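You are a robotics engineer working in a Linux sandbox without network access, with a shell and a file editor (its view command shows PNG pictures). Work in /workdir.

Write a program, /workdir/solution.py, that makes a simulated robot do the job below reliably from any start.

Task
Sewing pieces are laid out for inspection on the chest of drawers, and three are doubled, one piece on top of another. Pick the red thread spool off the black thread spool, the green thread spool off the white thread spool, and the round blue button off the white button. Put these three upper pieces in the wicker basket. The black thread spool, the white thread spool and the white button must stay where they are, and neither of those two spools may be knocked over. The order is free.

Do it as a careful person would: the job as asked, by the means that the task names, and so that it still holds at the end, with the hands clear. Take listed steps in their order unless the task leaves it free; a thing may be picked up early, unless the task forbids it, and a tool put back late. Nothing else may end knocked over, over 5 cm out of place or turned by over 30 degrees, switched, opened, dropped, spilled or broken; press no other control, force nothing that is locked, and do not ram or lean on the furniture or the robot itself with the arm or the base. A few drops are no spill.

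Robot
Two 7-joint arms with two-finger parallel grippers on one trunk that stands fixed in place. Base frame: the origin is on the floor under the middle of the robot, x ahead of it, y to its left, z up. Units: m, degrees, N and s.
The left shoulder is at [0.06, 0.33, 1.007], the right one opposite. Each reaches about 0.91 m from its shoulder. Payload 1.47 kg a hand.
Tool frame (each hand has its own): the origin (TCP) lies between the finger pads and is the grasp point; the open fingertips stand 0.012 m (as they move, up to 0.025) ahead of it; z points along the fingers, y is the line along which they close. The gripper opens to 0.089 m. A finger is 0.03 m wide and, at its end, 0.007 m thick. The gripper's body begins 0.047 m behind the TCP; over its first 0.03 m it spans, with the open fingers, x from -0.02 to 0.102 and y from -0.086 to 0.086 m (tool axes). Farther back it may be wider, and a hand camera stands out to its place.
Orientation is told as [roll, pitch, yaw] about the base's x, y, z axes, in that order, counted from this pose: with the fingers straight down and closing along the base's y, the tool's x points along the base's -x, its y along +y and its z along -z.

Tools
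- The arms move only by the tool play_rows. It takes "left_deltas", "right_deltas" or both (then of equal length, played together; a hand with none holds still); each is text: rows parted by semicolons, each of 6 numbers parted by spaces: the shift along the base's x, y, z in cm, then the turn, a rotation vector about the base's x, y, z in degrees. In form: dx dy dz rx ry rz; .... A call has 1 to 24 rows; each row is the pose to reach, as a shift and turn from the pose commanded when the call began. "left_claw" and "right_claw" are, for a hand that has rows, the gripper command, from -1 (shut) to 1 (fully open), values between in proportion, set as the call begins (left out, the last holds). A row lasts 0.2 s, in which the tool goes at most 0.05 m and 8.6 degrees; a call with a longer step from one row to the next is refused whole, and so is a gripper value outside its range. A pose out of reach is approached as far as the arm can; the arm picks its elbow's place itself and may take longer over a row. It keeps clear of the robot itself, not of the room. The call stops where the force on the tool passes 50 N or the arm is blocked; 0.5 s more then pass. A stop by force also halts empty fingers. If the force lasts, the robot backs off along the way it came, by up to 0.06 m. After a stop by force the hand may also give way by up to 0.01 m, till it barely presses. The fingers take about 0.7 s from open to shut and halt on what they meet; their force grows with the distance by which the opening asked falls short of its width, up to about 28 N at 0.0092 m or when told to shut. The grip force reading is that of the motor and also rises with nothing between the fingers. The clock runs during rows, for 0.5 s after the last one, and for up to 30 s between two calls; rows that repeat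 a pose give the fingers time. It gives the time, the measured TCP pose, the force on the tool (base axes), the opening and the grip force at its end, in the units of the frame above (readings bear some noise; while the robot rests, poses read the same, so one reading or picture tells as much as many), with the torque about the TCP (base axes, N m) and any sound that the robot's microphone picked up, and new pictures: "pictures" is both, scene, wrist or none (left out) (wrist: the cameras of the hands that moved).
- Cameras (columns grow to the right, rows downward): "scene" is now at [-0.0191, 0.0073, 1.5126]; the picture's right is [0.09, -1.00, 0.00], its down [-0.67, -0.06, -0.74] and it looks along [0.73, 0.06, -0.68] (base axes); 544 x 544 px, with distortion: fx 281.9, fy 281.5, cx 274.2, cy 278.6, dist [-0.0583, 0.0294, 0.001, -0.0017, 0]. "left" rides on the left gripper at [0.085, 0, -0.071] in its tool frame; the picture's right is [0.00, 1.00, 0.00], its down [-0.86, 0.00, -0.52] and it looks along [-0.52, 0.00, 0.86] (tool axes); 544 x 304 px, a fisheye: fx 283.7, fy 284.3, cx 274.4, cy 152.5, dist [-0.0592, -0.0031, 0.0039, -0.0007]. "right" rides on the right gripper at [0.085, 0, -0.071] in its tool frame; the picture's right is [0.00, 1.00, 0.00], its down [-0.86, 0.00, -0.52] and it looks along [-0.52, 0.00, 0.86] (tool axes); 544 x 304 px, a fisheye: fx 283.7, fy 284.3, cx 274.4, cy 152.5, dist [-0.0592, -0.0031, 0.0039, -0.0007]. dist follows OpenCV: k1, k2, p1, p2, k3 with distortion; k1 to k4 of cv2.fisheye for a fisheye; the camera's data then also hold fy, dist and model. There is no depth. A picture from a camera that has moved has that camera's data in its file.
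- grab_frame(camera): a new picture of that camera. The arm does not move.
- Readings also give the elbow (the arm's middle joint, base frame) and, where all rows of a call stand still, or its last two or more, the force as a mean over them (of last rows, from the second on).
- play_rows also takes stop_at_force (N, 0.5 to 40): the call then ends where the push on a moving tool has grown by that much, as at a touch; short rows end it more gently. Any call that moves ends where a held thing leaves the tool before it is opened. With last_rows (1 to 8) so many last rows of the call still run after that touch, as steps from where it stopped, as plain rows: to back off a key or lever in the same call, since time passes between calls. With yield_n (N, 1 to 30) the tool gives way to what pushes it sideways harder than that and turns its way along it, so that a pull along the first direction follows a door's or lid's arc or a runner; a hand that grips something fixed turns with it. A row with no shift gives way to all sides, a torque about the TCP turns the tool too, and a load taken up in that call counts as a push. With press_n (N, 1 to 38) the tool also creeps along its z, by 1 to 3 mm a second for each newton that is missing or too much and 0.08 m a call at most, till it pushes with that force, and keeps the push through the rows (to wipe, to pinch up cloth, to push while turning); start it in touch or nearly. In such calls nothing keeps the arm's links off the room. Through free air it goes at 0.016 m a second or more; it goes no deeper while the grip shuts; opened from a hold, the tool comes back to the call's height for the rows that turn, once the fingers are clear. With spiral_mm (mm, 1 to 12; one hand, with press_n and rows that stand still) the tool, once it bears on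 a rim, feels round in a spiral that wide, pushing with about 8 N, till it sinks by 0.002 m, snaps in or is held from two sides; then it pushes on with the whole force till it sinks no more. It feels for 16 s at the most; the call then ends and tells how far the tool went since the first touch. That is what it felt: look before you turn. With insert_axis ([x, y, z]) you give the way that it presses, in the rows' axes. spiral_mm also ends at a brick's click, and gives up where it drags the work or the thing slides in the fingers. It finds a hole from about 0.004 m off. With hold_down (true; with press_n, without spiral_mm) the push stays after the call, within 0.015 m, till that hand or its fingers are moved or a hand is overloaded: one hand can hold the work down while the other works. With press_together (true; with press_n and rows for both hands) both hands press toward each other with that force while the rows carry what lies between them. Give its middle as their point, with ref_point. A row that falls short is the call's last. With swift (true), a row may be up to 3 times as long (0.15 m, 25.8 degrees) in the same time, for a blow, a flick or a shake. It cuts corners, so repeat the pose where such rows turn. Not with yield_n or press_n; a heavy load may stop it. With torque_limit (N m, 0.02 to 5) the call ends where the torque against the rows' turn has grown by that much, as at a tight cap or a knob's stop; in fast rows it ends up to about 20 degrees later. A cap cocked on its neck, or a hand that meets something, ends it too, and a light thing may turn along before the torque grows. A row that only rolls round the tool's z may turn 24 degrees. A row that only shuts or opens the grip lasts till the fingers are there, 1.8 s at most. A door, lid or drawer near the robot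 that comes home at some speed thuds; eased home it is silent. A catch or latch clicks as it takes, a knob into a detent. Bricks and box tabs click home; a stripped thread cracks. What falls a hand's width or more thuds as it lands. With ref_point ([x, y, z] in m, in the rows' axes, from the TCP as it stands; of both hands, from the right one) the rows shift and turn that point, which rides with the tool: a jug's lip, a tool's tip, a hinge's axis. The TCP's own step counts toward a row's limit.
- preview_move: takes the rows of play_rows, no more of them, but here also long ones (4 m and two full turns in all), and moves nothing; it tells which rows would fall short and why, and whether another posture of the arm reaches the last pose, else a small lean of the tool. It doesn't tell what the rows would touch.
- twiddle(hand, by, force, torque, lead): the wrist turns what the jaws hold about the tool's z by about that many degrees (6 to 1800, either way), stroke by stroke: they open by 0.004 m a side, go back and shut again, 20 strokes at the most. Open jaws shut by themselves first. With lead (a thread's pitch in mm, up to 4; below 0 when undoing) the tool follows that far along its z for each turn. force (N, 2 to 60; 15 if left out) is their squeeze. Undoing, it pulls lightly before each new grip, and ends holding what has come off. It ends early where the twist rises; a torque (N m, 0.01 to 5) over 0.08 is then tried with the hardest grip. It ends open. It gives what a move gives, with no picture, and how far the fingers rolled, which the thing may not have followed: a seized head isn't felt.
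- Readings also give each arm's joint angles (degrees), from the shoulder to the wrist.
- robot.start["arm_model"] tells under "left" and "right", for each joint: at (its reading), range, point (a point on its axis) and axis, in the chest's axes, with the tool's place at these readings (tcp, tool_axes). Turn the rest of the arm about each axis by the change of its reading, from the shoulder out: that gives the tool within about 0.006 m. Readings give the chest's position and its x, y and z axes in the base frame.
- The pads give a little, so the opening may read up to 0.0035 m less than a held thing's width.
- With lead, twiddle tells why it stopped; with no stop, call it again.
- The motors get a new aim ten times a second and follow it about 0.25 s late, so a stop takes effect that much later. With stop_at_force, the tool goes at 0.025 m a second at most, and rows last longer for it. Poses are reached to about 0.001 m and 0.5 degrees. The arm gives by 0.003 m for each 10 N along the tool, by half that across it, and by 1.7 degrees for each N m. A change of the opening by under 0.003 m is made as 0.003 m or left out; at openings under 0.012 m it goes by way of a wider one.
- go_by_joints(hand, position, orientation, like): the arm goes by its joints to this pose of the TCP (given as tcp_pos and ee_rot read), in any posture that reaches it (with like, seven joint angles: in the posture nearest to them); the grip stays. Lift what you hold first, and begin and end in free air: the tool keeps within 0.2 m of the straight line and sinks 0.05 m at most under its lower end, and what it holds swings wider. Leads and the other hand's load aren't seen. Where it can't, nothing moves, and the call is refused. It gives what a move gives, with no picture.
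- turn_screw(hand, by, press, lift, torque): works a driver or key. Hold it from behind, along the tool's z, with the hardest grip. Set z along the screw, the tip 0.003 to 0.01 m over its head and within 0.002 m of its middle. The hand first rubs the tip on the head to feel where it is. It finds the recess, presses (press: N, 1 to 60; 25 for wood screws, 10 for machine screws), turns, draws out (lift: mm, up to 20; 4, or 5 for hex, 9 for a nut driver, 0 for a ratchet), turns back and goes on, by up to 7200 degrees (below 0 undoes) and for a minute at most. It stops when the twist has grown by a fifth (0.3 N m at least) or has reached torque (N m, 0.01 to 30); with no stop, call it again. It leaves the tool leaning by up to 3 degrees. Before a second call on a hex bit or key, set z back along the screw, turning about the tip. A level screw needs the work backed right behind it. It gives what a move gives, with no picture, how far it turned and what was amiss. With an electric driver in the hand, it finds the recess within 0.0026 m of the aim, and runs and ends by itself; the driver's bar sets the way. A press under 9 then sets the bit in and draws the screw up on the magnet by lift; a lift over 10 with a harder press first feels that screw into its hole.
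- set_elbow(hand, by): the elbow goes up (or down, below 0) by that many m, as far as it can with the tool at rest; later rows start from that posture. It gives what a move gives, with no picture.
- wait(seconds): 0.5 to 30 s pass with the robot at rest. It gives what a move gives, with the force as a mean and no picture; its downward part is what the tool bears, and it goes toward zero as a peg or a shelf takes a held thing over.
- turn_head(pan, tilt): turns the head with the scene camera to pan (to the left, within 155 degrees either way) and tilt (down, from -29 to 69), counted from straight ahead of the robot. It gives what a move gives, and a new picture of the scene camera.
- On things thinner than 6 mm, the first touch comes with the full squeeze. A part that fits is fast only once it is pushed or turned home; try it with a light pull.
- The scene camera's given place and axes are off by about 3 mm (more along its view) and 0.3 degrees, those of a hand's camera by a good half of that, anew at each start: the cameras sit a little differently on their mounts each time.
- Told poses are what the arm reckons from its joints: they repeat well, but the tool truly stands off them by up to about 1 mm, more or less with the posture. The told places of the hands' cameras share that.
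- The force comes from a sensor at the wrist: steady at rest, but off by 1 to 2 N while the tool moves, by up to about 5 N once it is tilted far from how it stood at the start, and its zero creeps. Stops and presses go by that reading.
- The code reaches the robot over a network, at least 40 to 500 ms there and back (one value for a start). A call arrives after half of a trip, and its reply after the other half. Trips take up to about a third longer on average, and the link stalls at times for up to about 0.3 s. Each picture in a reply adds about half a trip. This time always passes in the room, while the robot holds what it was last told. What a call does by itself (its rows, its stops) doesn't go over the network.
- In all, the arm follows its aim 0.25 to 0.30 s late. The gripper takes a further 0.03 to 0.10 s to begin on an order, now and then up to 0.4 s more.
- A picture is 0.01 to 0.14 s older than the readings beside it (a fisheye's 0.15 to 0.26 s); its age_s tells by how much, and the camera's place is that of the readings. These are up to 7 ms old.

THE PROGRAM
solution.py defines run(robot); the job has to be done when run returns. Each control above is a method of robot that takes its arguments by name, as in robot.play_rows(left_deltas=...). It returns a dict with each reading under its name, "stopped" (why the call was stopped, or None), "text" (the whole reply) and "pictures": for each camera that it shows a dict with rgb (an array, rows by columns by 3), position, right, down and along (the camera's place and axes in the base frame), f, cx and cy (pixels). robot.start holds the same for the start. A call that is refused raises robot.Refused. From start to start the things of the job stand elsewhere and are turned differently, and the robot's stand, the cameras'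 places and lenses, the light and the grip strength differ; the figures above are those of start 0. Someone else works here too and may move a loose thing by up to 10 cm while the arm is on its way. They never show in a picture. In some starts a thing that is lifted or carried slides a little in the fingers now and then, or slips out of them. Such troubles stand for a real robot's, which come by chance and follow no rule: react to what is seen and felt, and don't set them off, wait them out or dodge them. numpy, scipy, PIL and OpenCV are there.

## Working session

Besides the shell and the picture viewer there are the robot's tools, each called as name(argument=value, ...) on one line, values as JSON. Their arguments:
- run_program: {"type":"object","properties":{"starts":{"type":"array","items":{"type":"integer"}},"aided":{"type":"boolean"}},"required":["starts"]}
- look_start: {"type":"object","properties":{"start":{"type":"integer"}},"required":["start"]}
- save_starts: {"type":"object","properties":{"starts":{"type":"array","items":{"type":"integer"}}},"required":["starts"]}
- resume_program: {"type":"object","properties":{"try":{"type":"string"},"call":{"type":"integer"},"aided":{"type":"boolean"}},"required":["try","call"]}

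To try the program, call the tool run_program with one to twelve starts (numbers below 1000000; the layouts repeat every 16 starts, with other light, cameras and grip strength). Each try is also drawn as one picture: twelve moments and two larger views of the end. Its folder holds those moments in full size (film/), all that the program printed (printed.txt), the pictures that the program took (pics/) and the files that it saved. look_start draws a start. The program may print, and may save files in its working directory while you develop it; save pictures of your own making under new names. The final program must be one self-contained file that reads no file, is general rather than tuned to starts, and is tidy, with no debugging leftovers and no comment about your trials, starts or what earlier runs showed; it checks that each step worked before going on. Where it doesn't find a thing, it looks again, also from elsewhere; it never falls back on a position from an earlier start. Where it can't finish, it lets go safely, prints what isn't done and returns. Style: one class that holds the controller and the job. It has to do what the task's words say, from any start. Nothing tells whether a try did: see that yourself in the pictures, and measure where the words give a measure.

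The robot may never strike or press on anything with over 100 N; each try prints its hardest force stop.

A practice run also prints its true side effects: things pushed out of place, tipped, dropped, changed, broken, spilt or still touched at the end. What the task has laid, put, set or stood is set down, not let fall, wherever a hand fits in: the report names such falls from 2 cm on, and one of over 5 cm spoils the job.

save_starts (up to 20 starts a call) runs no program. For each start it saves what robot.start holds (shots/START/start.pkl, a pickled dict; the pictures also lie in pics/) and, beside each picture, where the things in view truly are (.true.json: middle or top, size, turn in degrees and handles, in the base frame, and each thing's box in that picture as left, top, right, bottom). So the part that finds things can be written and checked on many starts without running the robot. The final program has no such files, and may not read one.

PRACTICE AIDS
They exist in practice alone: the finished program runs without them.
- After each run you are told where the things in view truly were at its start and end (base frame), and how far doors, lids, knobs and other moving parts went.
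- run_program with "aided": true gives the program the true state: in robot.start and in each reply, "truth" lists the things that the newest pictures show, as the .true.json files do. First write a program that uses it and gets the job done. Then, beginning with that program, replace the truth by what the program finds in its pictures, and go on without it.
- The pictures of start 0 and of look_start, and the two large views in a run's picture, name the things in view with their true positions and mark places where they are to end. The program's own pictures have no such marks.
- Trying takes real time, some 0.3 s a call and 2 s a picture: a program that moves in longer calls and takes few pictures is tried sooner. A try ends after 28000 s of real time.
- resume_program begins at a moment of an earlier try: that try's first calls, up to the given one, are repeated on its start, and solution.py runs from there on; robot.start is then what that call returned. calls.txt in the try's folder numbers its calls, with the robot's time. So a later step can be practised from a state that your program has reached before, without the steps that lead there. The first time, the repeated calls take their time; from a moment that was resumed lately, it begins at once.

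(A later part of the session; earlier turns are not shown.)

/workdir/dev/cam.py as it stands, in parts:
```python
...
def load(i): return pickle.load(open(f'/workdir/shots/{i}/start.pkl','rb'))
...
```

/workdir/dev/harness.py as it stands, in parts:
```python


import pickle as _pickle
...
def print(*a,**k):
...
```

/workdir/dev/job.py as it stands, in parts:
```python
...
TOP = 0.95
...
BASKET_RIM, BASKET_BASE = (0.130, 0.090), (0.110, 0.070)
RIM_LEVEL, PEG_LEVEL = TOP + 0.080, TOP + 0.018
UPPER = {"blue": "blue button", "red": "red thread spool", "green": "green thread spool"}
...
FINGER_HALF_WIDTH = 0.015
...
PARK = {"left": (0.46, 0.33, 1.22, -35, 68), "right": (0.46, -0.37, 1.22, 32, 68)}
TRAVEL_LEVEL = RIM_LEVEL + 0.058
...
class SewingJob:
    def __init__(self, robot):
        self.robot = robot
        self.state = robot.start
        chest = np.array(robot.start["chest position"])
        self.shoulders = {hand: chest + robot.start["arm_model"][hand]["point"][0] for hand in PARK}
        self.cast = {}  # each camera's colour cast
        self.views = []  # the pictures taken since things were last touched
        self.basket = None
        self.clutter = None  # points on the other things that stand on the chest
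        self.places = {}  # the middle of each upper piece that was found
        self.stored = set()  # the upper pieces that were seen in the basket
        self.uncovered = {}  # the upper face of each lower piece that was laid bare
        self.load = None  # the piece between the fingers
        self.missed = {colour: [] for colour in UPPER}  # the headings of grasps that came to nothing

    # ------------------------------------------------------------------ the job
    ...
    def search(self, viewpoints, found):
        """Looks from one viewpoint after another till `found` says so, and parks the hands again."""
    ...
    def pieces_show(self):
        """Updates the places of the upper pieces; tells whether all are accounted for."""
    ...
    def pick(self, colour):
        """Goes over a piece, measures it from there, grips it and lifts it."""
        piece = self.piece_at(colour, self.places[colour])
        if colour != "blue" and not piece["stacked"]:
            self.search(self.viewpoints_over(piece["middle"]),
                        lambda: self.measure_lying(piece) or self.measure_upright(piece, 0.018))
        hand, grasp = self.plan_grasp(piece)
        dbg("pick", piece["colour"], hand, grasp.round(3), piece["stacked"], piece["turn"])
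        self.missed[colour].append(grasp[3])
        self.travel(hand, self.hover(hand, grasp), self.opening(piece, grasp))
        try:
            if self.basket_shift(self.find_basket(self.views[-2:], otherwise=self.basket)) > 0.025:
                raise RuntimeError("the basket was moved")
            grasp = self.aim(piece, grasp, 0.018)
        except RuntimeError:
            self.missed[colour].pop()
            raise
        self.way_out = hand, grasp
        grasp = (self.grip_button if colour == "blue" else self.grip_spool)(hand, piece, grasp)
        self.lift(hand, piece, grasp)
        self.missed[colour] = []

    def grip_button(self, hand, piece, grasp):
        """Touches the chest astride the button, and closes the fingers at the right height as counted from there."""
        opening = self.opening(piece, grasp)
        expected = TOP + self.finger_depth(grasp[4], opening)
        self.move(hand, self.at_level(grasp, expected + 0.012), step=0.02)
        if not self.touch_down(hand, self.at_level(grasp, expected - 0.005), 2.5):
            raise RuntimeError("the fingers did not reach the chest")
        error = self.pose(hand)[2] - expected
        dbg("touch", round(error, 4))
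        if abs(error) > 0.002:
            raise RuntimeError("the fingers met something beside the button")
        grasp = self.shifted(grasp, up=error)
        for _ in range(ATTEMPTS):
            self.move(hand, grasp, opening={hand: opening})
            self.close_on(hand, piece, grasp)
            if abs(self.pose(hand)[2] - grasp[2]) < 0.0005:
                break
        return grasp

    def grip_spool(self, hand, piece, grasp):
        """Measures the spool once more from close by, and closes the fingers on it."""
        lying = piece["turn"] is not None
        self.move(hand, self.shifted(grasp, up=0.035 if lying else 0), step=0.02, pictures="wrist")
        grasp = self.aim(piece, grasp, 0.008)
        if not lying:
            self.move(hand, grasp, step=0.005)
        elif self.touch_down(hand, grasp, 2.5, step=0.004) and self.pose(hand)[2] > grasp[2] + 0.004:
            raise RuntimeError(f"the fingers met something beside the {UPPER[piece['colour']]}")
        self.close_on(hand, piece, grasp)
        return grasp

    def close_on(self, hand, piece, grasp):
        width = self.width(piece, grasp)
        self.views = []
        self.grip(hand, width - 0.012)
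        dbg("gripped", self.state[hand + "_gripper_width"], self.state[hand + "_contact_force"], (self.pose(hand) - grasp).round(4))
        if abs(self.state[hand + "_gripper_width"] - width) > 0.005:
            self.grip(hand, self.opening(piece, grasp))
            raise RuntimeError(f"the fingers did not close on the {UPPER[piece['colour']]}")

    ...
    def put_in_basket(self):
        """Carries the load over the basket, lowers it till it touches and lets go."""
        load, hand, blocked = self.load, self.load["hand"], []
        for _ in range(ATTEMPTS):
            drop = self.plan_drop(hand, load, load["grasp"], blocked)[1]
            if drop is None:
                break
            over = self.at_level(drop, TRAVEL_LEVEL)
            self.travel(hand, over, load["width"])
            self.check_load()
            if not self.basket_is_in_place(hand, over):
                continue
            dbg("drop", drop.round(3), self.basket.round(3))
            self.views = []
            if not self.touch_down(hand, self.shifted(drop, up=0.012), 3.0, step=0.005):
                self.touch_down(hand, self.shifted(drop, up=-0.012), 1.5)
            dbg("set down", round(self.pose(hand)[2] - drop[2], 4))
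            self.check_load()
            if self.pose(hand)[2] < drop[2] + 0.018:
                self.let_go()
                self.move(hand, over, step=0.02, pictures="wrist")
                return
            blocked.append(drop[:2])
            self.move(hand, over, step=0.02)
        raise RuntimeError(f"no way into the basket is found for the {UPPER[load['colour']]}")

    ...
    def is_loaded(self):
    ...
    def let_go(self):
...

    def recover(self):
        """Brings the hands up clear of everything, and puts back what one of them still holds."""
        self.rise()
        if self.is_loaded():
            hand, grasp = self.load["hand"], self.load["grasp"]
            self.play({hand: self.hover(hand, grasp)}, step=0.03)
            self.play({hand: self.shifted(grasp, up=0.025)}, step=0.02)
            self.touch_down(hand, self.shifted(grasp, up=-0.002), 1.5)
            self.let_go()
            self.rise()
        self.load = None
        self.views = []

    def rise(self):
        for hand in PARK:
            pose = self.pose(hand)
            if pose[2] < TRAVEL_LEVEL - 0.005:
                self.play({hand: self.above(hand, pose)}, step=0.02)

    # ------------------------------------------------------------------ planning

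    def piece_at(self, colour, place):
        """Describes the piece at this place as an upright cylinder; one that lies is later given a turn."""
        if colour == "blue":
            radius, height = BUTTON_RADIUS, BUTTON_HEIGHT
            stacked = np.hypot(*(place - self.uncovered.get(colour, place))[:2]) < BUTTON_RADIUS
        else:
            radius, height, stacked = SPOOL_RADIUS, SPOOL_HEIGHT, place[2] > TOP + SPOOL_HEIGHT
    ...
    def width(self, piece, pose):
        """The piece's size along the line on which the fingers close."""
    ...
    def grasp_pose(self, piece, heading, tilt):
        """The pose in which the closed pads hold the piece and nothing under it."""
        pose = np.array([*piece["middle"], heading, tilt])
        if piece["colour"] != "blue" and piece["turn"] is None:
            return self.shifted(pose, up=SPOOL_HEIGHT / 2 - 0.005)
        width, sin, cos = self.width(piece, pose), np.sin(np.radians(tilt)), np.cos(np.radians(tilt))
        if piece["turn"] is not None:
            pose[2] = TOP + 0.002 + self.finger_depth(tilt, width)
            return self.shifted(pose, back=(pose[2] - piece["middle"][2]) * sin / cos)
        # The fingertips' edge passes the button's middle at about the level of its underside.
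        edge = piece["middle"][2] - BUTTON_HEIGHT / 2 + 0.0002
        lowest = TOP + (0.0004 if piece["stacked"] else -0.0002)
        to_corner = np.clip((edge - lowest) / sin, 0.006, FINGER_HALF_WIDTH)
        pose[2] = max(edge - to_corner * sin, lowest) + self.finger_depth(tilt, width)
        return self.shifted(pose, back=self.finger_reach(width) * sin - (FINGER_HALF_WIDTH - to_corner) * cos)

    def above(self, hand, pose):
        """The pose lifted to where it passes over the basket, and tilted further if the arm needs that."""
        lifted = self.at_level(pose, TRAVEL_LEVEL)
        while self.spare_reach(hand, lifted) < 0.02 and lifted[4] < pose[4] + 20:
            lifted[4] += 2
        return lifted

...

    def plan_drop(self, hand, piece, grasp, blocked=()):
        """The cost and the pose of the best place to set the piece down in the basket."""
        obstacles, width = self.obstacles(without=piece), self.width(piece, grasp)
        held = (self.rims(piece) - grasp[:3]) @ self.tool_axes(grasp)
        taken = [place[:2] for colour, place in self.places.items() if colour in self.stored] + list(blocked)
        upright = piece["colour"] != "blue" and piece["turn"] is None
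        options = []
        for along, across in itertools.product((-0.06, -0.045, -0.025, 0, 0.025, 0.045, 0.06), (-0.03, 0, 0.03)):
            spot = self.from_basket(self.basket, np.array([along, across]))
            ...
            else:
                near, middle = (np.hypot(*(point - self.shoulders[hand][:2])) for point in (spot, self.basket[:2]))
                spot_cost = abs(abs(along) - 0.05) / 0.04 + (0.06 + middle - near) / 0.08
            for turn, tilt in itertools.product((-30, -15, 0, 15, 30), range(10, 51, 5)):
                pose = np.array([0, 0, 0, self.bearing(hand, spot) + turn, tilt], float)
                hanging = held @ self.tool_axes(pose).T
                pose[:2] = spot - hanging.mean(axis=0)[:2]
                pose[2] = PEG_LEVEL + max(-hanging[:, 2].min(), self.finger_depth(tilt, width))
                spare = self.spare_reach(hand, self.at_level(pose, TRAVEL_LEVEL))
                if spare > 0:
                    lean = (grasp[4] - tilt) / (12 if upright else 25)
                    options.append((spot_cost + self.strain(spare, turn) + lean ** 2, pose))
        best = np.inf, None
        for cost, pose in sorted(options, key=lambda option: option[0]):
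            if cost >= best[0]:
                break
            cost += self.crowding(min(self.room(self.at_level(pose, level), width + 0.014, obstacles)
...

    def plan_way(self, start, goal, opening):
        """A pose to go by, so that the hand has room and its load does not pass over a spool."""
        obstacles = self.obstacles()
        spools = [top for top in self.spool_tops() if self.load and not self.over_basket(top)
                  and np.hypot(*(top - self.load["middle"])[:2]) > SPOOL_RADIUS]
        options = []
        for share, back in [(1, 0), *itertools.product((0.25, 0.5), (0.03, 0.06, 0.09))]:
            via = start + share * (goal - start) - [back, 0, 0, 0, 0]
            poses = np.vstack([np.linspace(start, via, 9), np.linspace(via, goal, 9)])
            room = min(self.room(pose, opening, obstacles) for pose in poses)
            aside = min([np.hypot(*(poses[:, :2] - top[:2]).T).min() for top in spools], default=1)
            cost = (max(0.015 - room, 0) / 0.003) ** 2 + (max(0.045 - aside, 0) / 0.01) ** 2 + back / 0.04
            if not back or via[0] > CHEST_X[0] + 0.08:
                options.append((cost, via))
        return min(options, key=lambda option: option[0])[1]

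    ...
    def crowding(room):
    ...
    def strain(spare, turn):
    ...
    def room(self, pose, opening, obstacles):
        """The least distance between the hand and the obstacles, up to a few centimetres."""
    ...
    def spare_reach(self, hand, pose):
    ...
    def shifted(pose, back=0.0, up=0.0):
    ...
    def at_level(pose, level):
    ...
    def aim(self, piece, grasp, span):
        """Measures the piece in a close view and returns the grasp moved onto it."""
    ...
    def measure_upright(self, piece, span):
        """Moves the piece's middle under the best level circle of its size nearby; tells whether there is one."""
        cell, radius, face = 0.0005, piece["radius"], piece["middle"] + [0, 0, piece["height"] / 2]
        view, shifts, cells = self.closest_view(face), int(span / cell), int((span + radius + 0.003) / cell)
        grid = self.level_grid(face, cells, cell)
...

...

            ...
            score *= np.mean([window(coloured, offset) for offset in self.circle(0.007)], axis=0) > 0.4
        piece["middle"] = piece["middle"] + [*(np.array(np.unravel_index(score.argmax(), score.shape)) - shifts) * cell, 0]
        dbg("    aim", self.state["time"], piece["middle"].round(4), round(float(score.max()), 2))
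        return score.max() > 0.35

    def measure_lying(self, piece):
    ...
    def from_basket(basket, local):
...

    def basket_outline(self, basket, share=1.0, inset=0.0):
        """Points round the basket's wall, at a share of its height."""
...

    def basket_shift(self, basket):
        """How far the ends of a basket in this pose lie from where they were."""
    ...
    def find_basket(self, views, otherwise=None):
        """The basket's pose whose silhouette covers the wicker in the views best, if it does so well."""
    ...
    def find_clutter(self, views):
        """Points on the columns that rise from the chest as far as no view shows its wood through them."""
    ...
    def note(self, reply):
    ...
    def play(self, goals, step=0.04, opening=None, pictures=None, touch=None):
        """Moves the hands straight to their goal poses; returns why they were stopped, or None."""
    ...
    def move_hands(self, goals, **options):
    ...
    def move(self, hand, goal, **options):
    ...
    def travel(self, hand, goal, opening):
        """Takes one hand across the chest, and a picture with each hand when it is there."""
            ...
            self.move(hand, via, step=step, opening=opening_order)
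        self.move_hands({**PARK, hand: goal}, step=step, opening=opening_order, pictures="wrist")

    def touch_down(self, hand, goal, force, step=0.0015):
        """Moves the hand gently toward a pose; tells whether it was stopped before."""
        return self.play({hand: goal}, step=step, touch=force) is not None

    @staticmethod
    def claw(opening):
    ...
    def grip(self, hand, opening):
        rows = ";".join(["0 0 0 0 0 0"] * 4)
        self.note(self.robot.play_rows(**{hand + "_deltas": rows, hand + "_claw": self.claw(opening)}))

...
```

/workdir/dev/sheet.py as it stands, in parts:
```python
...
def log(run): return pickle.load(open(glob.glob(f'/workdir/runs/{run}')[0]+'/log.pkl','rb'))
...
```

```bash
cd /workdir/dev && python3 - <<'E'
s=open('job.py').read()
def rep(a,b,n=1):
    global s
    assert s.count(a)==n,(s.count(a),a)
    s=s.replace(a,b)
def between(a,b,new):
    global s
    i=s.index(a); j=s.index(b,i); s=s[:i]+new+s[j:]

between('''        try:
            if self.basket_shift(self.find_basket''','''        grasp = (self.grip_button if''','''        if self.basket_shift(self.find_basket(self.views[-2:], otherwise=self.basket)) > 0.025:
            raise RuntimeError("the basket was moved")
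        grasp = self.aim(piece, grasp, 0.018)
''')
rep('''        self.move(hand, self.at_level(grasp, expected + 0.012), step=0.02)
''','''        self.lower(hand, self.at_level(grasp, expected + 0.012))
''')
rep('''            if abs(self.pose(hand)[2] - grasp[2]) < 0.0005:''','''            if abs(self.pose(hand)[2] - grasp[2]) < 0.0005 or not piece["stacked"]:''')
rep('''        self.move(hand, self.shifted(grasp, up=0.035 if lying else 0), step=0.02, pictures="wrist")
''','''        self.lower(hand, self.withdrawn(grasp, 0.035 if lying else 0), pictures="wrist")
''')
rep('''        width = self.width(piece, grasp)
        self.views = []
        self.grip(hand, width - 0.012)''','''        width = self.width(piece, grasp)
        self.grip(hand, width - 0.012)''')
rep('''            dbg("drop", drop.round(3), self.basket.round(3))
            self.views = []
''','''            dbg("drop", drop.round(3), self.basket.round(3))
''')
between('''    def recover(self):''','''    # ------------------------------------------------------------------ planning''','''    def clear_hands(self):
        """Brings the hands up the way they came, and puts back what one of them still holds."""
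        self.rise()
        if self.is_loaded():
            hand, grasp = self.load["hand"], self.load["grasp"]
            self.travel(hand, self.hover(hand, grasp), self.load["width"])
            if not self.touch_down(hand, self.shifted(grasp, up=0.015), 3.0, step=0.005):
                self.touch_down(hand, self.shifted(grasp, up=-0.002), 1.5)
            self.let_go()
            self.rise()
        self.load = None

    def rise(self):
        for hand, entry in self.entries.items():
            if self.pose(hand)[2] < TRAVEL_LEVEL - 0.005:
                self.play({hand: entry}, step=0.02)

''')
rep('''        self.load = None  # the piece between the fingers
''','''        self.load = None  # the piece between the fingers
        self.entries = {}  # the pose from which each hand last went down
''')
rep('''        self.move_hands({**PARK, hand: goal}, step=step, opening=opening_order, pictures="wrist")
''','''        self.move_hands({**PARK, hand: goal}, step=step, opening=opening_order, pictures="wrist")
        self.entries[hand] = goal

    def lower(self, hand, goal, pictures=None):
        """Moves the hand down to a pose, ready to stop at anything in its way."""
        self.move(hand, goal, step=0.005, touch=4.0, pictures=pictures)
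''')
rep('''        rows = ";".join(["0 0 0 0 0 0"] * 4)
''','''        self.views = []
        rows = ";".join(["0 0 0 0 0 0"] * 4)
''')
rep('''        to_corner = np.clip((edge - lowest) / sin, 0.006, FINGER_HALF_WIDTH)
''','''        to_corner = min(max(edge - lowest, 0.0009) / sin, FINGER_HALF_WIDTH)
''')
between('''    def above(self, hand, pose):''','''    def plan_drop(''','''    def withdrawn(self, grasp, rise):
        """The grasp drawn up by so much, roughly along the fingers."""
        return self.shifted(grasp, back=rise * np.tan(np.radians(min(grasp[4], 28))), up=rise)

    def hover(self, hand, grasp):
        """The pose from which the hand looks down on a piece and goes for it; tilted further if the arm needs that."""
        pose = self.withdrawn(grasp, TRAVEL_LEVEL - grasp[2])
        while self.spare_reach(hand, pose) < 0.02 and pose[4] < grasp[4] + 20:
            pose[4] += 2
        return pose

    def plan_grasp(self, piece):
        """The hand and pose that take the piece with the most room and can also bring it into the basket."""
        obstacles = self.obstacles(without=piece)
        if piece["colour"] == "blue":
            tilts, liked, leeway = (2, 4, 6, 8, 12, 16, 20, 25, 30, 35), 2, 4 if piece["stacked"] else 1.5
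        else:
            tilts, liked, leeway = range(15, 56, 5), 35 if piece["turn"] is None else 20, 10
        best = np.inf, None, None
        for hand in PARK:
            bearing = self.bearing(hand, piece["middle"])
            turns = np.arange(-90, 91, 10) if piece["turn"] is None else (piece["turn"] - bearing) % 90 + [-180, -90, 0, 90]
            options = []
            for turn, tilt in itertools.product(turns[abs(turns) < 100], tilts):
                grasp = self.grasp_pose(piece, bearing + turn, tilt)
                hover = self.hover(hand, grasp)
                spare = min(self.spare_reach(hand, grasp), self.spare_reach(hand, hover))
                if spare > 0:
                    again = sum(abs((grasp[3] - heading + 90) % 180 - 90) < 15 for heading in self.missed[piece["colour"]])
                    cost = self.strain(spare, turn) + abs(tilt - liked) / leeway + 6 * again
                    way = [grasp, *np.linspace(self.shifted(grasp, up=0.015), hover, 5)]
                    options.append((cost, way, self.opening(piece, grasp)))
            cost, grasp = self.best_option(options, obstacles)
            if grasp is not None:
                cost += self.plan_drop(hand, piece, grasp)[0] + (2 if hand == "right" else 0)
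                dbg("   ", hand, round(cost, 2), grasp.round(3))
                if cost < best[0]:
                    best = cost, hand, grasp
        if best[1] is None:
            raise RuntimeError(f"no hand can bring the {UPPER[piece['colour']]} to the basket")
        return best[1:]

''')
between('''                spare = self.spare_reach(hand, self.at_level(pose, TRAVEL_LEVEL))''','''    def plan_way(''','''                over = self.at_level(pose, TRAVEL_LEVEL)
                spare = self.spare_reach(hand, over)
                if spare > 0:
                    lean = (grasp[4] - tilt) / (12 if upright else 25)
                    options.append((spot_cost + self.strain(spare, turn) + lean ** 2, np.linspace(pose, over, 4), width + 0.014))
        return self.best_option(options, obstacles)

    def best_option(self, options, obstacles):
        """Takes options as (cost, poses on the way, opening); gives the least cost with crowding, and its first pose."""
        best = np.inf, None
        for cost, way, opening in sorted(options, key=lambda option: option[0]):
            if cost >= best[0]:
                break
            cost += self.crowding(min(self.room(pose, opening, obstacles) for pose in way))
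            if cost < best[0]:
                best = cost, way[0]
        return best

''')
rep('''        piece["middle"] = piece["middle"] + [*(np.array(np.unravel_index(score.argmax(), score.shape)) - shifts) * cell, 0]
        dbg("    aim", self.state["time"], piece["middle"].round(4), round(float(score.max()), 2))
        return score.max() > 0.35
''','''        dbg("    aim score", round(float(score.max()), 2))
        if score.max() < 0.35:
            return False
        piece["middle"] = piece["middle"] + [*(np.array(np.unravel_index(score.argmax(), score.shape)) - shifts) * cell, 0]
        dbg("    aim", self.state["time"], piece["middle"].round(4))
        return True
''')
open('job.py','w').write(s)
E
cat > t5.py <<'E'
import job,time,sys,numpy as np,glob
from job import *
from sheet import log
from multiprocessing import Pool
job.dbg=lambda *a:None
np.set_printoptions(suppress=True,linewidth=200)
class R: pass
def make(L,upto):
    r=R(); r.start=L[0][2]; j=SewingJob(r); j.note(L[upto][2]); return j
def one(run):
    L=log(run); j=make(L,3); j.basket=j.find_basket(j.views); j.clutter=j.find_clutter(j.views); j.pieces_show(); out=run+' '
    for c in UPPER:
        t=time.time(); p=j.piece_at(c,j.places[c]); h,g=j.plan_grasp(p); t=time.time()-t; d=j.plan_drop(h,p,g); j.load=dict(p); del j.places[c]; j.uncovered[c]=p['middle']-[0,0,p['height']/2]
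        via=j.plan_way(j.hover(h,g),j.at_level(d[1],TRAVEL_LEVEL),0.028); j.load=None
        out+=f"| {c} {h[0]} {g[3]:.0f}/{g[4]:.0f} drop {d[0]:.1f} {d[1][3]:.0f}/{d[1][4]:.0f} viax {via[0]:.2f} {t:.1f}s "
        j.places[c]=np.array([*d[1][:2],0.985]); j.stored.add(c)
    return out
RUNS=sorted({int(r.split('start')[1])%16:r.split('/')[-1] for r in sorted(glob.glob('../runs/01[01]_*'))}.items())
if __name__=='__main__':
    with Pool(4) as P:
        for o in P.map(one,[r for _,r in RUNS]): print(o)
E
nproc; python3 t5.py
```

```text
2
011_start16 | blue l -45/4 drop 0.1 -19/10 viax 0.64 1.5s | red l -38/35 drop 3.0 -23/25 viax 0.64 3.8s | green l -43/40 drop 4.7 15/25 viax 0.61 2.8s 
011_start17 | blue l -37/2 drop 5.3 -13/25 viax 0.65 4.0s | red l -90/35 drop 3.6 -2/25 viax 0.76 3.0s | green l -36/35 drop 9.2 20/25 viax 0.63 2.0s 
011_start18 | blue l -34/2 drop 9.6 -48/35 viax 0.69 7.0s | red r 58/35 drop 7.0 56/30 viax 0.63 4.8s | green r 21/35 drop 12.3 23/50 viax 0.65 3.0s 
011_start19 | blue l -45/4 drop 8.7 -33/10 viax 0.66 6.4s | red l -38/35 drop 7.9 -19/20 viax 0.71 3.6s | green l -43/40 drop 9.4 -35/25 viax 0.60 2.4s 
011_start20 | blue l -38/8 drop 0.0 -19/10 viax 0.58 2.7s | red l -31/35 drop 2.5 -24/25 viax 0.58 4.0s | green r 13/35 drop 6.3 15/30 viax 0.59 2.8s 
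011_start21 | blue l -36/2 drop 7.9 -29/10 viax 0.67 5.3s | red l -29/35 drop 6.4 -0/20 viax 0.74 3.0s | green l -36/35 drop 14.6 3/45 viax 0.65 1.7s 
011_start22 | blue l -50/2 drop 9.0 21/35 viax 0.71 5.4s | red l -33/35 drop 6.3 -12/20 viax 0.73 3.6s | green l -39/40 drop 7.9 -26/15 viax 0.63 2.6s 
011_start23 | blue l -30/2 drop 9.0 -43/35 viax 0.67 5.7s | red l -14/35 drop 5.4 5/15 viax 0.70 4.2s | green l -41/35 drop 6.5 -11/15 viax 0.61 2.9s 
011_start24 | blue l -34/2 drop 7.8 -2/10 viax 0.59 7.9s | red l -48/35 drop 5.2 -15/15 viax 0.66 5.7s | green l -34/35 drop 6.6 -3/15 viax 0.55 4.3s 
011_start25 | blue l -38/2 drop 2.6 -45/10 viax 0.65 3.7s | red l -31/35 drop 3.2 -43/25 viax 0.69 4.0s | green l -38/35 drop 5.8 -18/15 viax 0.61 3.0s 
011_start26 | blue l -83/2 drop 2.6 -46/10 viax 0.63 4.1s | red l -46/30 drop 3.5 -44/20 viax 0.68 3.2s | green l -33/35 drop 12.6 -30/40 viax 0.62 2.5s 
011_start27 | blue l -40/2 drop 0.3 -13/10 viax 0.65 2.0s | red l -33/35 drop 2.3 -10/20 viax 0.69 2.7s | green l -39/40 drop 8.2 13/15 viax 0.63 3.1s 
010_start12 | blue l -56/2 drop 6.9 -47/10 viax 0.63 7.4s | red l -39/35 drop 5.6 -0/15 viax 0.71 3.2s | green l -44/35 drop 14.2 -34/50 viax 0.59 1.5s 
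010_start13 | blue l -33/2 drop 8.7 2/10 viax 0.65 7.1s | red l -26/30 drop 4.4 -12/15 viax 0.70 3.4s | green l -33/35 drop 6.5 -14/15 viax 0.61 1.5s 
010_start14 | blue l -57/2 drop 9.0 -49/35 viax 0.77 3.3s | red l -39/35 drop 6.6 -3/15 viax 0.70 2.7s | green l -44/35 drop 13.3 -48/50 viax 0.57 0.8s 
010_start15 | blue l -38/2 drop 1.5 6/15 viax 0.70 1.0s | red l -31/35 drop 2.1 3/25 viax 0.73 1.7s | green l -38/35 drop 6.4 -21/15 viax 0.62 2.1s 
```

```bash
cd /workdir/dev && python3 - <<'E'
s=open('job.py').read()
a='''            cost += self.crowding(min(self.room(pose, opening, obstacles) for pose in way))
            if cost < best[0]:
                best = cost, way[0]
        return best
'''
b='''            crowding = 0
            for pose in way:
                if cost + crowding < best[0]:
                    crowding = max(crowding, self.crowding(self.room(pose, opening, obstacles)))
            if cost + crowding < best[0]:
                best = cost + crowding, way[0]
        return best
'''
assert a in s; open('job.py','w').write(s.replace(a,b))
E
cat > t6.py <<'E'
from t5 import *
import pickle,os
os.environ['OMP_NUM_THREADS']='1'
def one(args):
    run,kind,n=args
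    L=log(run); j=make(L,3); j.basket=j.find_basket(j.views); j.clutter=j.find_clutter(j.views); j.pieces_show(); rng=np.random.default_rng(int(run.split('start')[1]))
    P=dict(j.places); out=[]
    for c in (['blue'] if kind=='blue' else ['blue','red','green']):
        p=j.piece_at(c,j.places[c]); j.uncovered[c]=p['middle']-[0,0,p['height']/2]
        if kind!='blue':
            # the upper spools are gone from the clutter too
            k=(np.hypot(*(j.clutter-p['middle'])[:,:2].T)<0.03)&(j.clutter[:,2]>TOP+0.045); j.clutter=j.clutter[~k]
        del j.places[c]
    base=j.basket_outline(j.basket,0.1)[:,:2].astype(np.float32); rim=j.basket_outline(j.basket)[:,:2].astype(np.float32)
    while len(out)<n:
        s=rng.uniform(0,0.8); q=(1-s)*P['blue' if kind=='blue' else 'green'][:2]+s*j.basket[:2]+rng.normal(0,0.025 if kind=='blue' else 0.05,2)-[0 if kind=='blue' else 0.07,0]
        r=0.011 if kind=='blue' else 0.024
        if cv2.pointPolygonTest(base,tuple(map(float,q)),True)>-r or q[0]<0.485 or min(np.hypot(*(q-P[c][:2])) for c in P)<0.014+r: continue
        j.places[kind]=np.array([*q,TOP+0.002 if kind=='blue' else TOP+0.014]); p=j.piece_at(kind,j.places[kind]); p['stacked']=False
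        if kind!='blue': p.update(middle=j.places[kind],turn=rng.uniform(0,180))
        else: p['middle'][2]=TOP+0.00175
        t=time.time()
        try: h,g=j.plan_grasp(p); res=f'{h[0]} {g[3]:.0f}/{g[4]:.0f}'
        except RuntimeError: res='NONE'
        out.append((run,q.round(3),round(-cv2.pointPolygonTest(rim,tuple(map(float,q)),True),3),res,round(time.time()-t,1),p['turn']))
    return out
if __name__=='__main__':
    with Pool(2) as P: res=sum(P.map(one,[(r,sys.argv[1],int(sys.argv[2])) for _,r in RUNS]),[])
    pickle.dump(res,open(f't6_{sys.argv[1]}.pkl','wb'))
    print(len(res),'none',sum(r[3]=='NONE' for r in res),'right',sum(r[3][0]=='r' for r in res),'max time',max(r[4] for r in res))
    for r in sorted(res,key=lambda r:r[2]):
        if r[3]=='NONE' or r[2]<0.015: print(r)
E
OMP_NUM_THREADS=1 timeout 550 python3 t6.py blue 10
```

```text
160 none 34 right 15 max time 1.5
('011_start16', array([0.568, 0.013]), -0.006, 'NONE', 0.3, None)
('011_start26', array([0.609, 0.069]), -0.006, 'NONE', 0.3, None)
('011_start17', array([0.663, 0.054]), -0.005, 'NONE', 0.2, None)
('011_start20', array([0.567, 0.023]), -0.005, 'NONE', 0.2, None)
('010_start14', array([0.675, 0.04 ]), -0.005, 'NONE', 0.2, None)
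('011_start23', array([0.621, 0.136]), -0.003, 'NONE', 0.2, None)
('011_start16', array([0.622, 0.005]), -0.002, 'NONE', 0.3, None)
('011_start27', array([0.595, 0.075]), -0.002, 'NONE', 0.2, None)
('011_start18', array([0.592, 0.082]), -0.001, 'NONE', 0.2, None)
('011_start24', array([0.603, 0.081]), -0.001, 'NONE', 0.3, None)
('010_start13', array([0.622, 0.102]), -0.001, 'NONE', 0.2, None)
('011_start18', array([0.624, 0.075]), -0.0, 'NONE', 0.2, None)
('011_start16', array([0.6  , 0.004]), 0.001, 'NONE', 0.3, None)
('011_start21', array([0.652, 0.089]), 0.001, 'NONE', 0.2, None)
('011_start18', array([0.595, 0.078]), 0.002, 'NONE', 0.3, None)
('010_start13', array([0.581, 0.1  ]), 0.002, 'NONE', 0.2, None)
('010_start14', array([0.637, 0.039]), 0.002, 'NONE', 0.2, None)
('011_start17', array([0.654, 0.053]), 0.003, 'NONE', 0.2, None)
('011_start17', array([0.692, 0.017]), 0.004, 'NONE', 0.2, None)
('011_start24', array([0.561, 0.078]), 0.004, 'NONE', 0.3, None)
('011_start26', array([0.557, 0.054]), 0.004, 'NONE', 0.2, None)
('010_start14', array([0.694, 0.025]), 0.009, 'NONE', 0.1, None)
('011_start22', array([0.68 , 0.096]), 0.01, 'NONE', 0.2, None)
('011_start23', array([0.605, 0.122]), 0.01, 'NONE', 0.2, None)
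('011_start26', array([0.531, 0.092]), 0.011, 'NONE', 0.3, None)
('010_start14', array([0.699, 0.021]), 0.012, 'NONE', 0.1, None)
('011_start19', array([0.619, 0.039]), 0.013, 'NONE', 0.2, None)
('011_start23', array([0.67 , 0.119]), 0.013, 'NONE', 0.2, None)
('011_start18', array([0.648, 0.054]), 0.016, 'NONE', 0.2, None)
('011_start26', array([0.635, 0.052]), 0.017, 'NONE', 0.2, None)
('011_start21', array([0.685, 0.046]), 0.023, 'NONE', 0.2, None)
('011_start23', array([0.682, 0.103]), 0.029, 'NONE', 0.2, None)
('011_start26', array([0.643, 0.027]), 0.043, 'NONE', 0.2, None)
('010_start14', array([ 0.709, -0.013]), 0.046, 'NONE', 0.3, None)
```

```bash
cd /workdir/dev && OMP_NUM_THREADS=1 timeout 550 python3 t6.py green 10; python3 - <<'E'
# where did buttons that slipped by themselves come to lie?
import glob,re,numpy as np,cv2,job
from job import *
j=SewingJob.__new__(SewingJob)
for f in sorted(glob.glob('../runs/01[0-7]_*/debug.txt')):
    L=open(f).read().split('\n')
    for i,l in enumerate(L):
        if l.startswith('Setback') and ('left the tool' in l or 'slipped' in l):
            s=next((m for m in L[i:] if m.startswith('survey')),None)
            if not s: continue
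            b=np.array(re.search(r'\[(.*?)\]',s).group(1).split(),float); m=re.search(r"'blue': array\(\[(.*?)\]",s)
            if not m: print(f,'not seen'); continue
            q=np.array(m.group(1).split(','),float)
            print(f.split('/')[2],q,round(-cv2.pointPolygonTest(j.basket_outline(b)[:,:2].astype(np.float32),(q[0],q[1]),True),3))
E
```

```text
160 none 28 right 35 max time 1.3
('011_start17', array([0.657, 0.036]), 0.002, 'l 30/55', 0.4, 29.685998434751223)
('011_start26', array([0.655, 0.067]), 0.007, 'NONE', 0.0, 45.20406009528523)
('011_start23', array([0.639, 0.122]), 0.01, 'NONE', 0.0, 62.84660484917151)
('010_start13', array([0.564, 0.089]), 0.013, 'r 79/55', 0.3, 79.01068555839002)
('011_start24', array([0.528, 0.069]), 0.014, 'NONE', 0.0, 45.23981049362668)
('010_start15', array([0.659, 0.081]), 0.014, 'l 3/55', 0.3, 3.2986474875197636)
('011_start26', array([0.615, 0.047]), 0.016, 'NONE', 0.0, 43.15633346759335)
('010_start13', array([0.503, 0.181]), 0.017, 'NONE', 0.0, 139.80350808015632)
('011_start21', array([0.693, 0.045]), 0.02, 'NONE', 0.0, 106.4720271110022)
('011_start24', array([0.526, 0.063]), 0.02, 'NONE', 0.0, 36.46888166205628)
('010_start14', array([0.665, 0.015]), 0.02, 'NONE', 0.2, 152.09346527894382)
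('011_start16', array([ 0.645, -0.02 ]), 0.021, 'NONE', 0.0, 125.74681559498016)
('010_start15', array([0.694, 0.052]), 0.025, 'NONE', 0.1, 163.55181259596455)
('011_start20', array([ 0.673, -0.007]), 0.031, 'NONE', 0.0, 19.4210050721637)
('011_start22', array([0.683, 0.071]), 0.032, 'NONE', 0.0, 15.679347173251227)
('011_start23', array([0.609, 0.099]), 0.033, 'NONE', 0.3, 20.467449023639283)
('011_start23', array([0.701, 0.094]), 0.039, 'NONE', 0.0, 59.63303178243051)
('011_start22', array([0.679, 0.062]), 0.043, 'NONE', 0.0, 99.96212796507731)
('011_start23', array([0.704, 0.088]), 0.044, 'NONE', 0.0, 80.88179093173082)
('010_start13', array([0.652, 0.056]), 0.045, 'NONE', 0.0, 99.04111001700713)
('011_start23', array([0.661, 0.079]), 0.053, 'NONE', 0.0, 114.24698052632928)
('011_start23', array([0.584, 0.076]), 0.057, 'NONE', 0.2, 169.02526426128333)
('011_start25', array([ 0.583, -0.012]), 0.063, 'NONE', 0.4, 166.91444635668324)
('010_start15', array([0.68 , 0.003]), 0.073, 'NONE', 0.1, 161.91430348251683)
('011_start22', array([0.632, 0.039]), 0.081, 'NONE', 0.2, 60.393796428519195)
('010_start14', array([ 0.689, -0.049]), 0.083, 'NONE', 0.2, 128.9365888752073)
('011_start17', array([ 0.701, -0.076]), 0.093, 'NONE', 0.1, 165.5596224194873)
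('011_start17', array([ 0.658, -0.068]), 0.094, 'NONE', 0.0, 64.49859693276481)
('011_start26', array([ 0.772, -0.028]), 0.127, 'NONE', 0.0, 51.15519871414681)
('011_start25', array([ 0.664, -0.101]), 0.172, 'NONE', 0.0, 141.64817072875292)
('010_start12', array([ 0.655, -0.168]), 0.229, 'NONE', 0.0, 58.301109384133696)
010_start6 [0.6226 0.001  0.9528] 0.122
010_start9 [0.6024 0.0322 0.9584] 0.029
011_start19 [0.6743 0.1409 0.968 ] -0.076
011_start22 [ 0.5728 -0.1209  0.9527] 0.251
011_start24 [0.5854 0.1076 0.968 ] -0.027
```

```bash
cd /workdir/dev && python3 - <<'E'
s=open('job.py').read()
def rep(a,b,n=1):
    global s
    assert s.count(a)==n,(s.count(a),a)
    s=s.replace(a,b)
def between(a,b,new):
    global s
    i=s.index(a); j=s.index(b,i); s=s[:i]+new+s[j:]

rep('''        hand, grasp = self.plan_grasp(piece)
        dbg("pick"''','''        hand, grasp = self.plan_grasp(piece)
        if grasp is None:
            self.make_room(piece)
            raise RuntimeError(f"no hand can bring the {UPPER[colour]} to the basket from where it lies")
        dbg("pick"''')
rep('''    def grip_button(self''','''    def make_room(self, piece):
        """Draws the basket by its far wall 3 cm away from a piece that has fallen close to it, but only once."""
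        local = self.to_basket(piece["middle"])
        outside = np.abs(local) - BASKET_RIM
        if self.basket_drawn or outside.max() > 0.07:
            return
        away = -np.sign(local) * (outside == outside.max())
        spots = [self.from_basket(self.basket, away * np.add(BASKET_RIM, beyond)) for beyond in (-0.05, 0.005)]
        start, end = (np.array([*spot, RIM_LEVEL, self.bearing("left", spots[0]), 30]) for spot in spots)
        self.travel("left", self.at_level(start, TRAVEL_LEVEL), 0.0)
        self.lower("left", start)
        self.basket_drawn = True
        self.play({"left": end}, step=0.004, touch=10.0)
        self.move("left", start, step=0.02)

    def grip_button(self''')
rep('''        self.basket = None
''','''        self.basket = None
        self.basket_drawn = False  # whether it was drawn aside to make room
''')
rep('''        if best[1] is None:
            raise RuntimeError(f"no hand can bring the {UPPER[piece['colour']]} to the basket")
        return best[1:]
''','''        return best[1:]
''')
rep('''"""The hand and pose that take the piece with the most room and can also bring it into the basket."""''',
    '''"""The hand and pose, if any, that take the piece with the most room and can also bring it into the basket."""''')
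between('''            turns = np.arange(-90, 91, 10) if''','''                grasp = self.grasp_pose(piece, bearing + turn, tilt)''','''            options = []
            for turn, tilt in itertools.product(np.arange(-90, 91, 10), tilts):
                askew = 0 if piece["turn"] is None else abs((bearing + turn - piece["turn"] + 45) % 90 - 45)
''')
rep('''                if spare > 0:
                    again =''','''                if spare > 0 and askew < 20:
                    again =''')
rep('''abs(tilt - liked) / leeway + 6 * again''','''abs(tilt - liked) / leeway + (askew / 7) ** 2 + 6 * again''')
rep('''    def basket_outline(self''','''    def to_basket(self, point):
        return self.from_basket(np.array([0, 0, -self.basket[2]]), point[:2] - self.basket[:2])

    def basket_outline(self''')
open('job.py','w').write(s)
t=open('t6.py').read()
t=t.replace("""        try: h,g=j.plan_grasp(p); res=f'{h[0]} {g[3]:.0f}/{g[4]:.0f}'
        except RuntimeError: res='NONE'
""","""        h,g=j.plan_grasp(p); tag=''
        if g is None:
            keep=j.basket,j.clutter,dict(j.places),dict(j.uncovered); local=j.to_basket(p['middle']); o=np.abs(local)-BASKET_RIM
            if o.max()<0.07: j.basket=np.array([*j.from_basket(j.basket,-np.sign(local)*(o==o.max())*0.028),j.basket[2]]); tag=' drawn'
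            if kind=='blue':
                for c in('red','green'):
                    j.uncovered[c]=np.array([*P[c][:2],TOP+0.043]); del j.places[c]
                    j.clutter=j.clutter[~((np.hypot(*(j.clutter-P[c])[:,:2].T)<0.03)&(j.clutter[:,2]>TOP+0.045))]
            h,g=j.plan_grasp(p); j.basket,j.clutter,j.places,j.uncovered=keep
        res='NONE' if g is None else f'{h[0]} {g[3]:.0f}/{g[4]:.0f}'+tag
""").replace("r[2]<0.015","0")
open('t6.py','w').write(t)
E
export OMP_NUM_THREADS=1; timeout 280 python3 t6.py blue 10;  timeout 280 python3 t6.py green 10
```

```text
160 none 2 right 21 max time 1.7
('010_start14', array([0.675, 0.04 ]), -0.005, 'NONE', 0.4, None)
('011_start17', array([0.692, 0.017]), 0.004, 'NONE', 0.5, None)
160 none 5 right 31 max time 1.5
('011_start26', array([0.655, 0.067]), 0.007, 'NONE', 0.2, 45.20406009528523)
('010_start15', array([0.694, 0.052]), 0.025, 'NONE', 0.3, 163.55181259596455)
('011_start23', array([0.701, 0.094]), 0.039, 'NONE', 0.2, 59.63303178243051)
('011_start17', array([ 0.701, -0.076]), 0.093, 'NONE', 0.4, 165.5596224194873)
('011_start26', array([ 0.772, -0.028]), 0.127, 'NONE', 0.2, 51.15519871414681)
```

```bash
cd /workdir/dev && (cat job.py harness.py force_drop.py; echo "TARGETS,SEED,SHARE=[0],0,0.7") > ../solution.py && python3 -m py_compile ../solution.py && echo ok
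```

```text
ok
```

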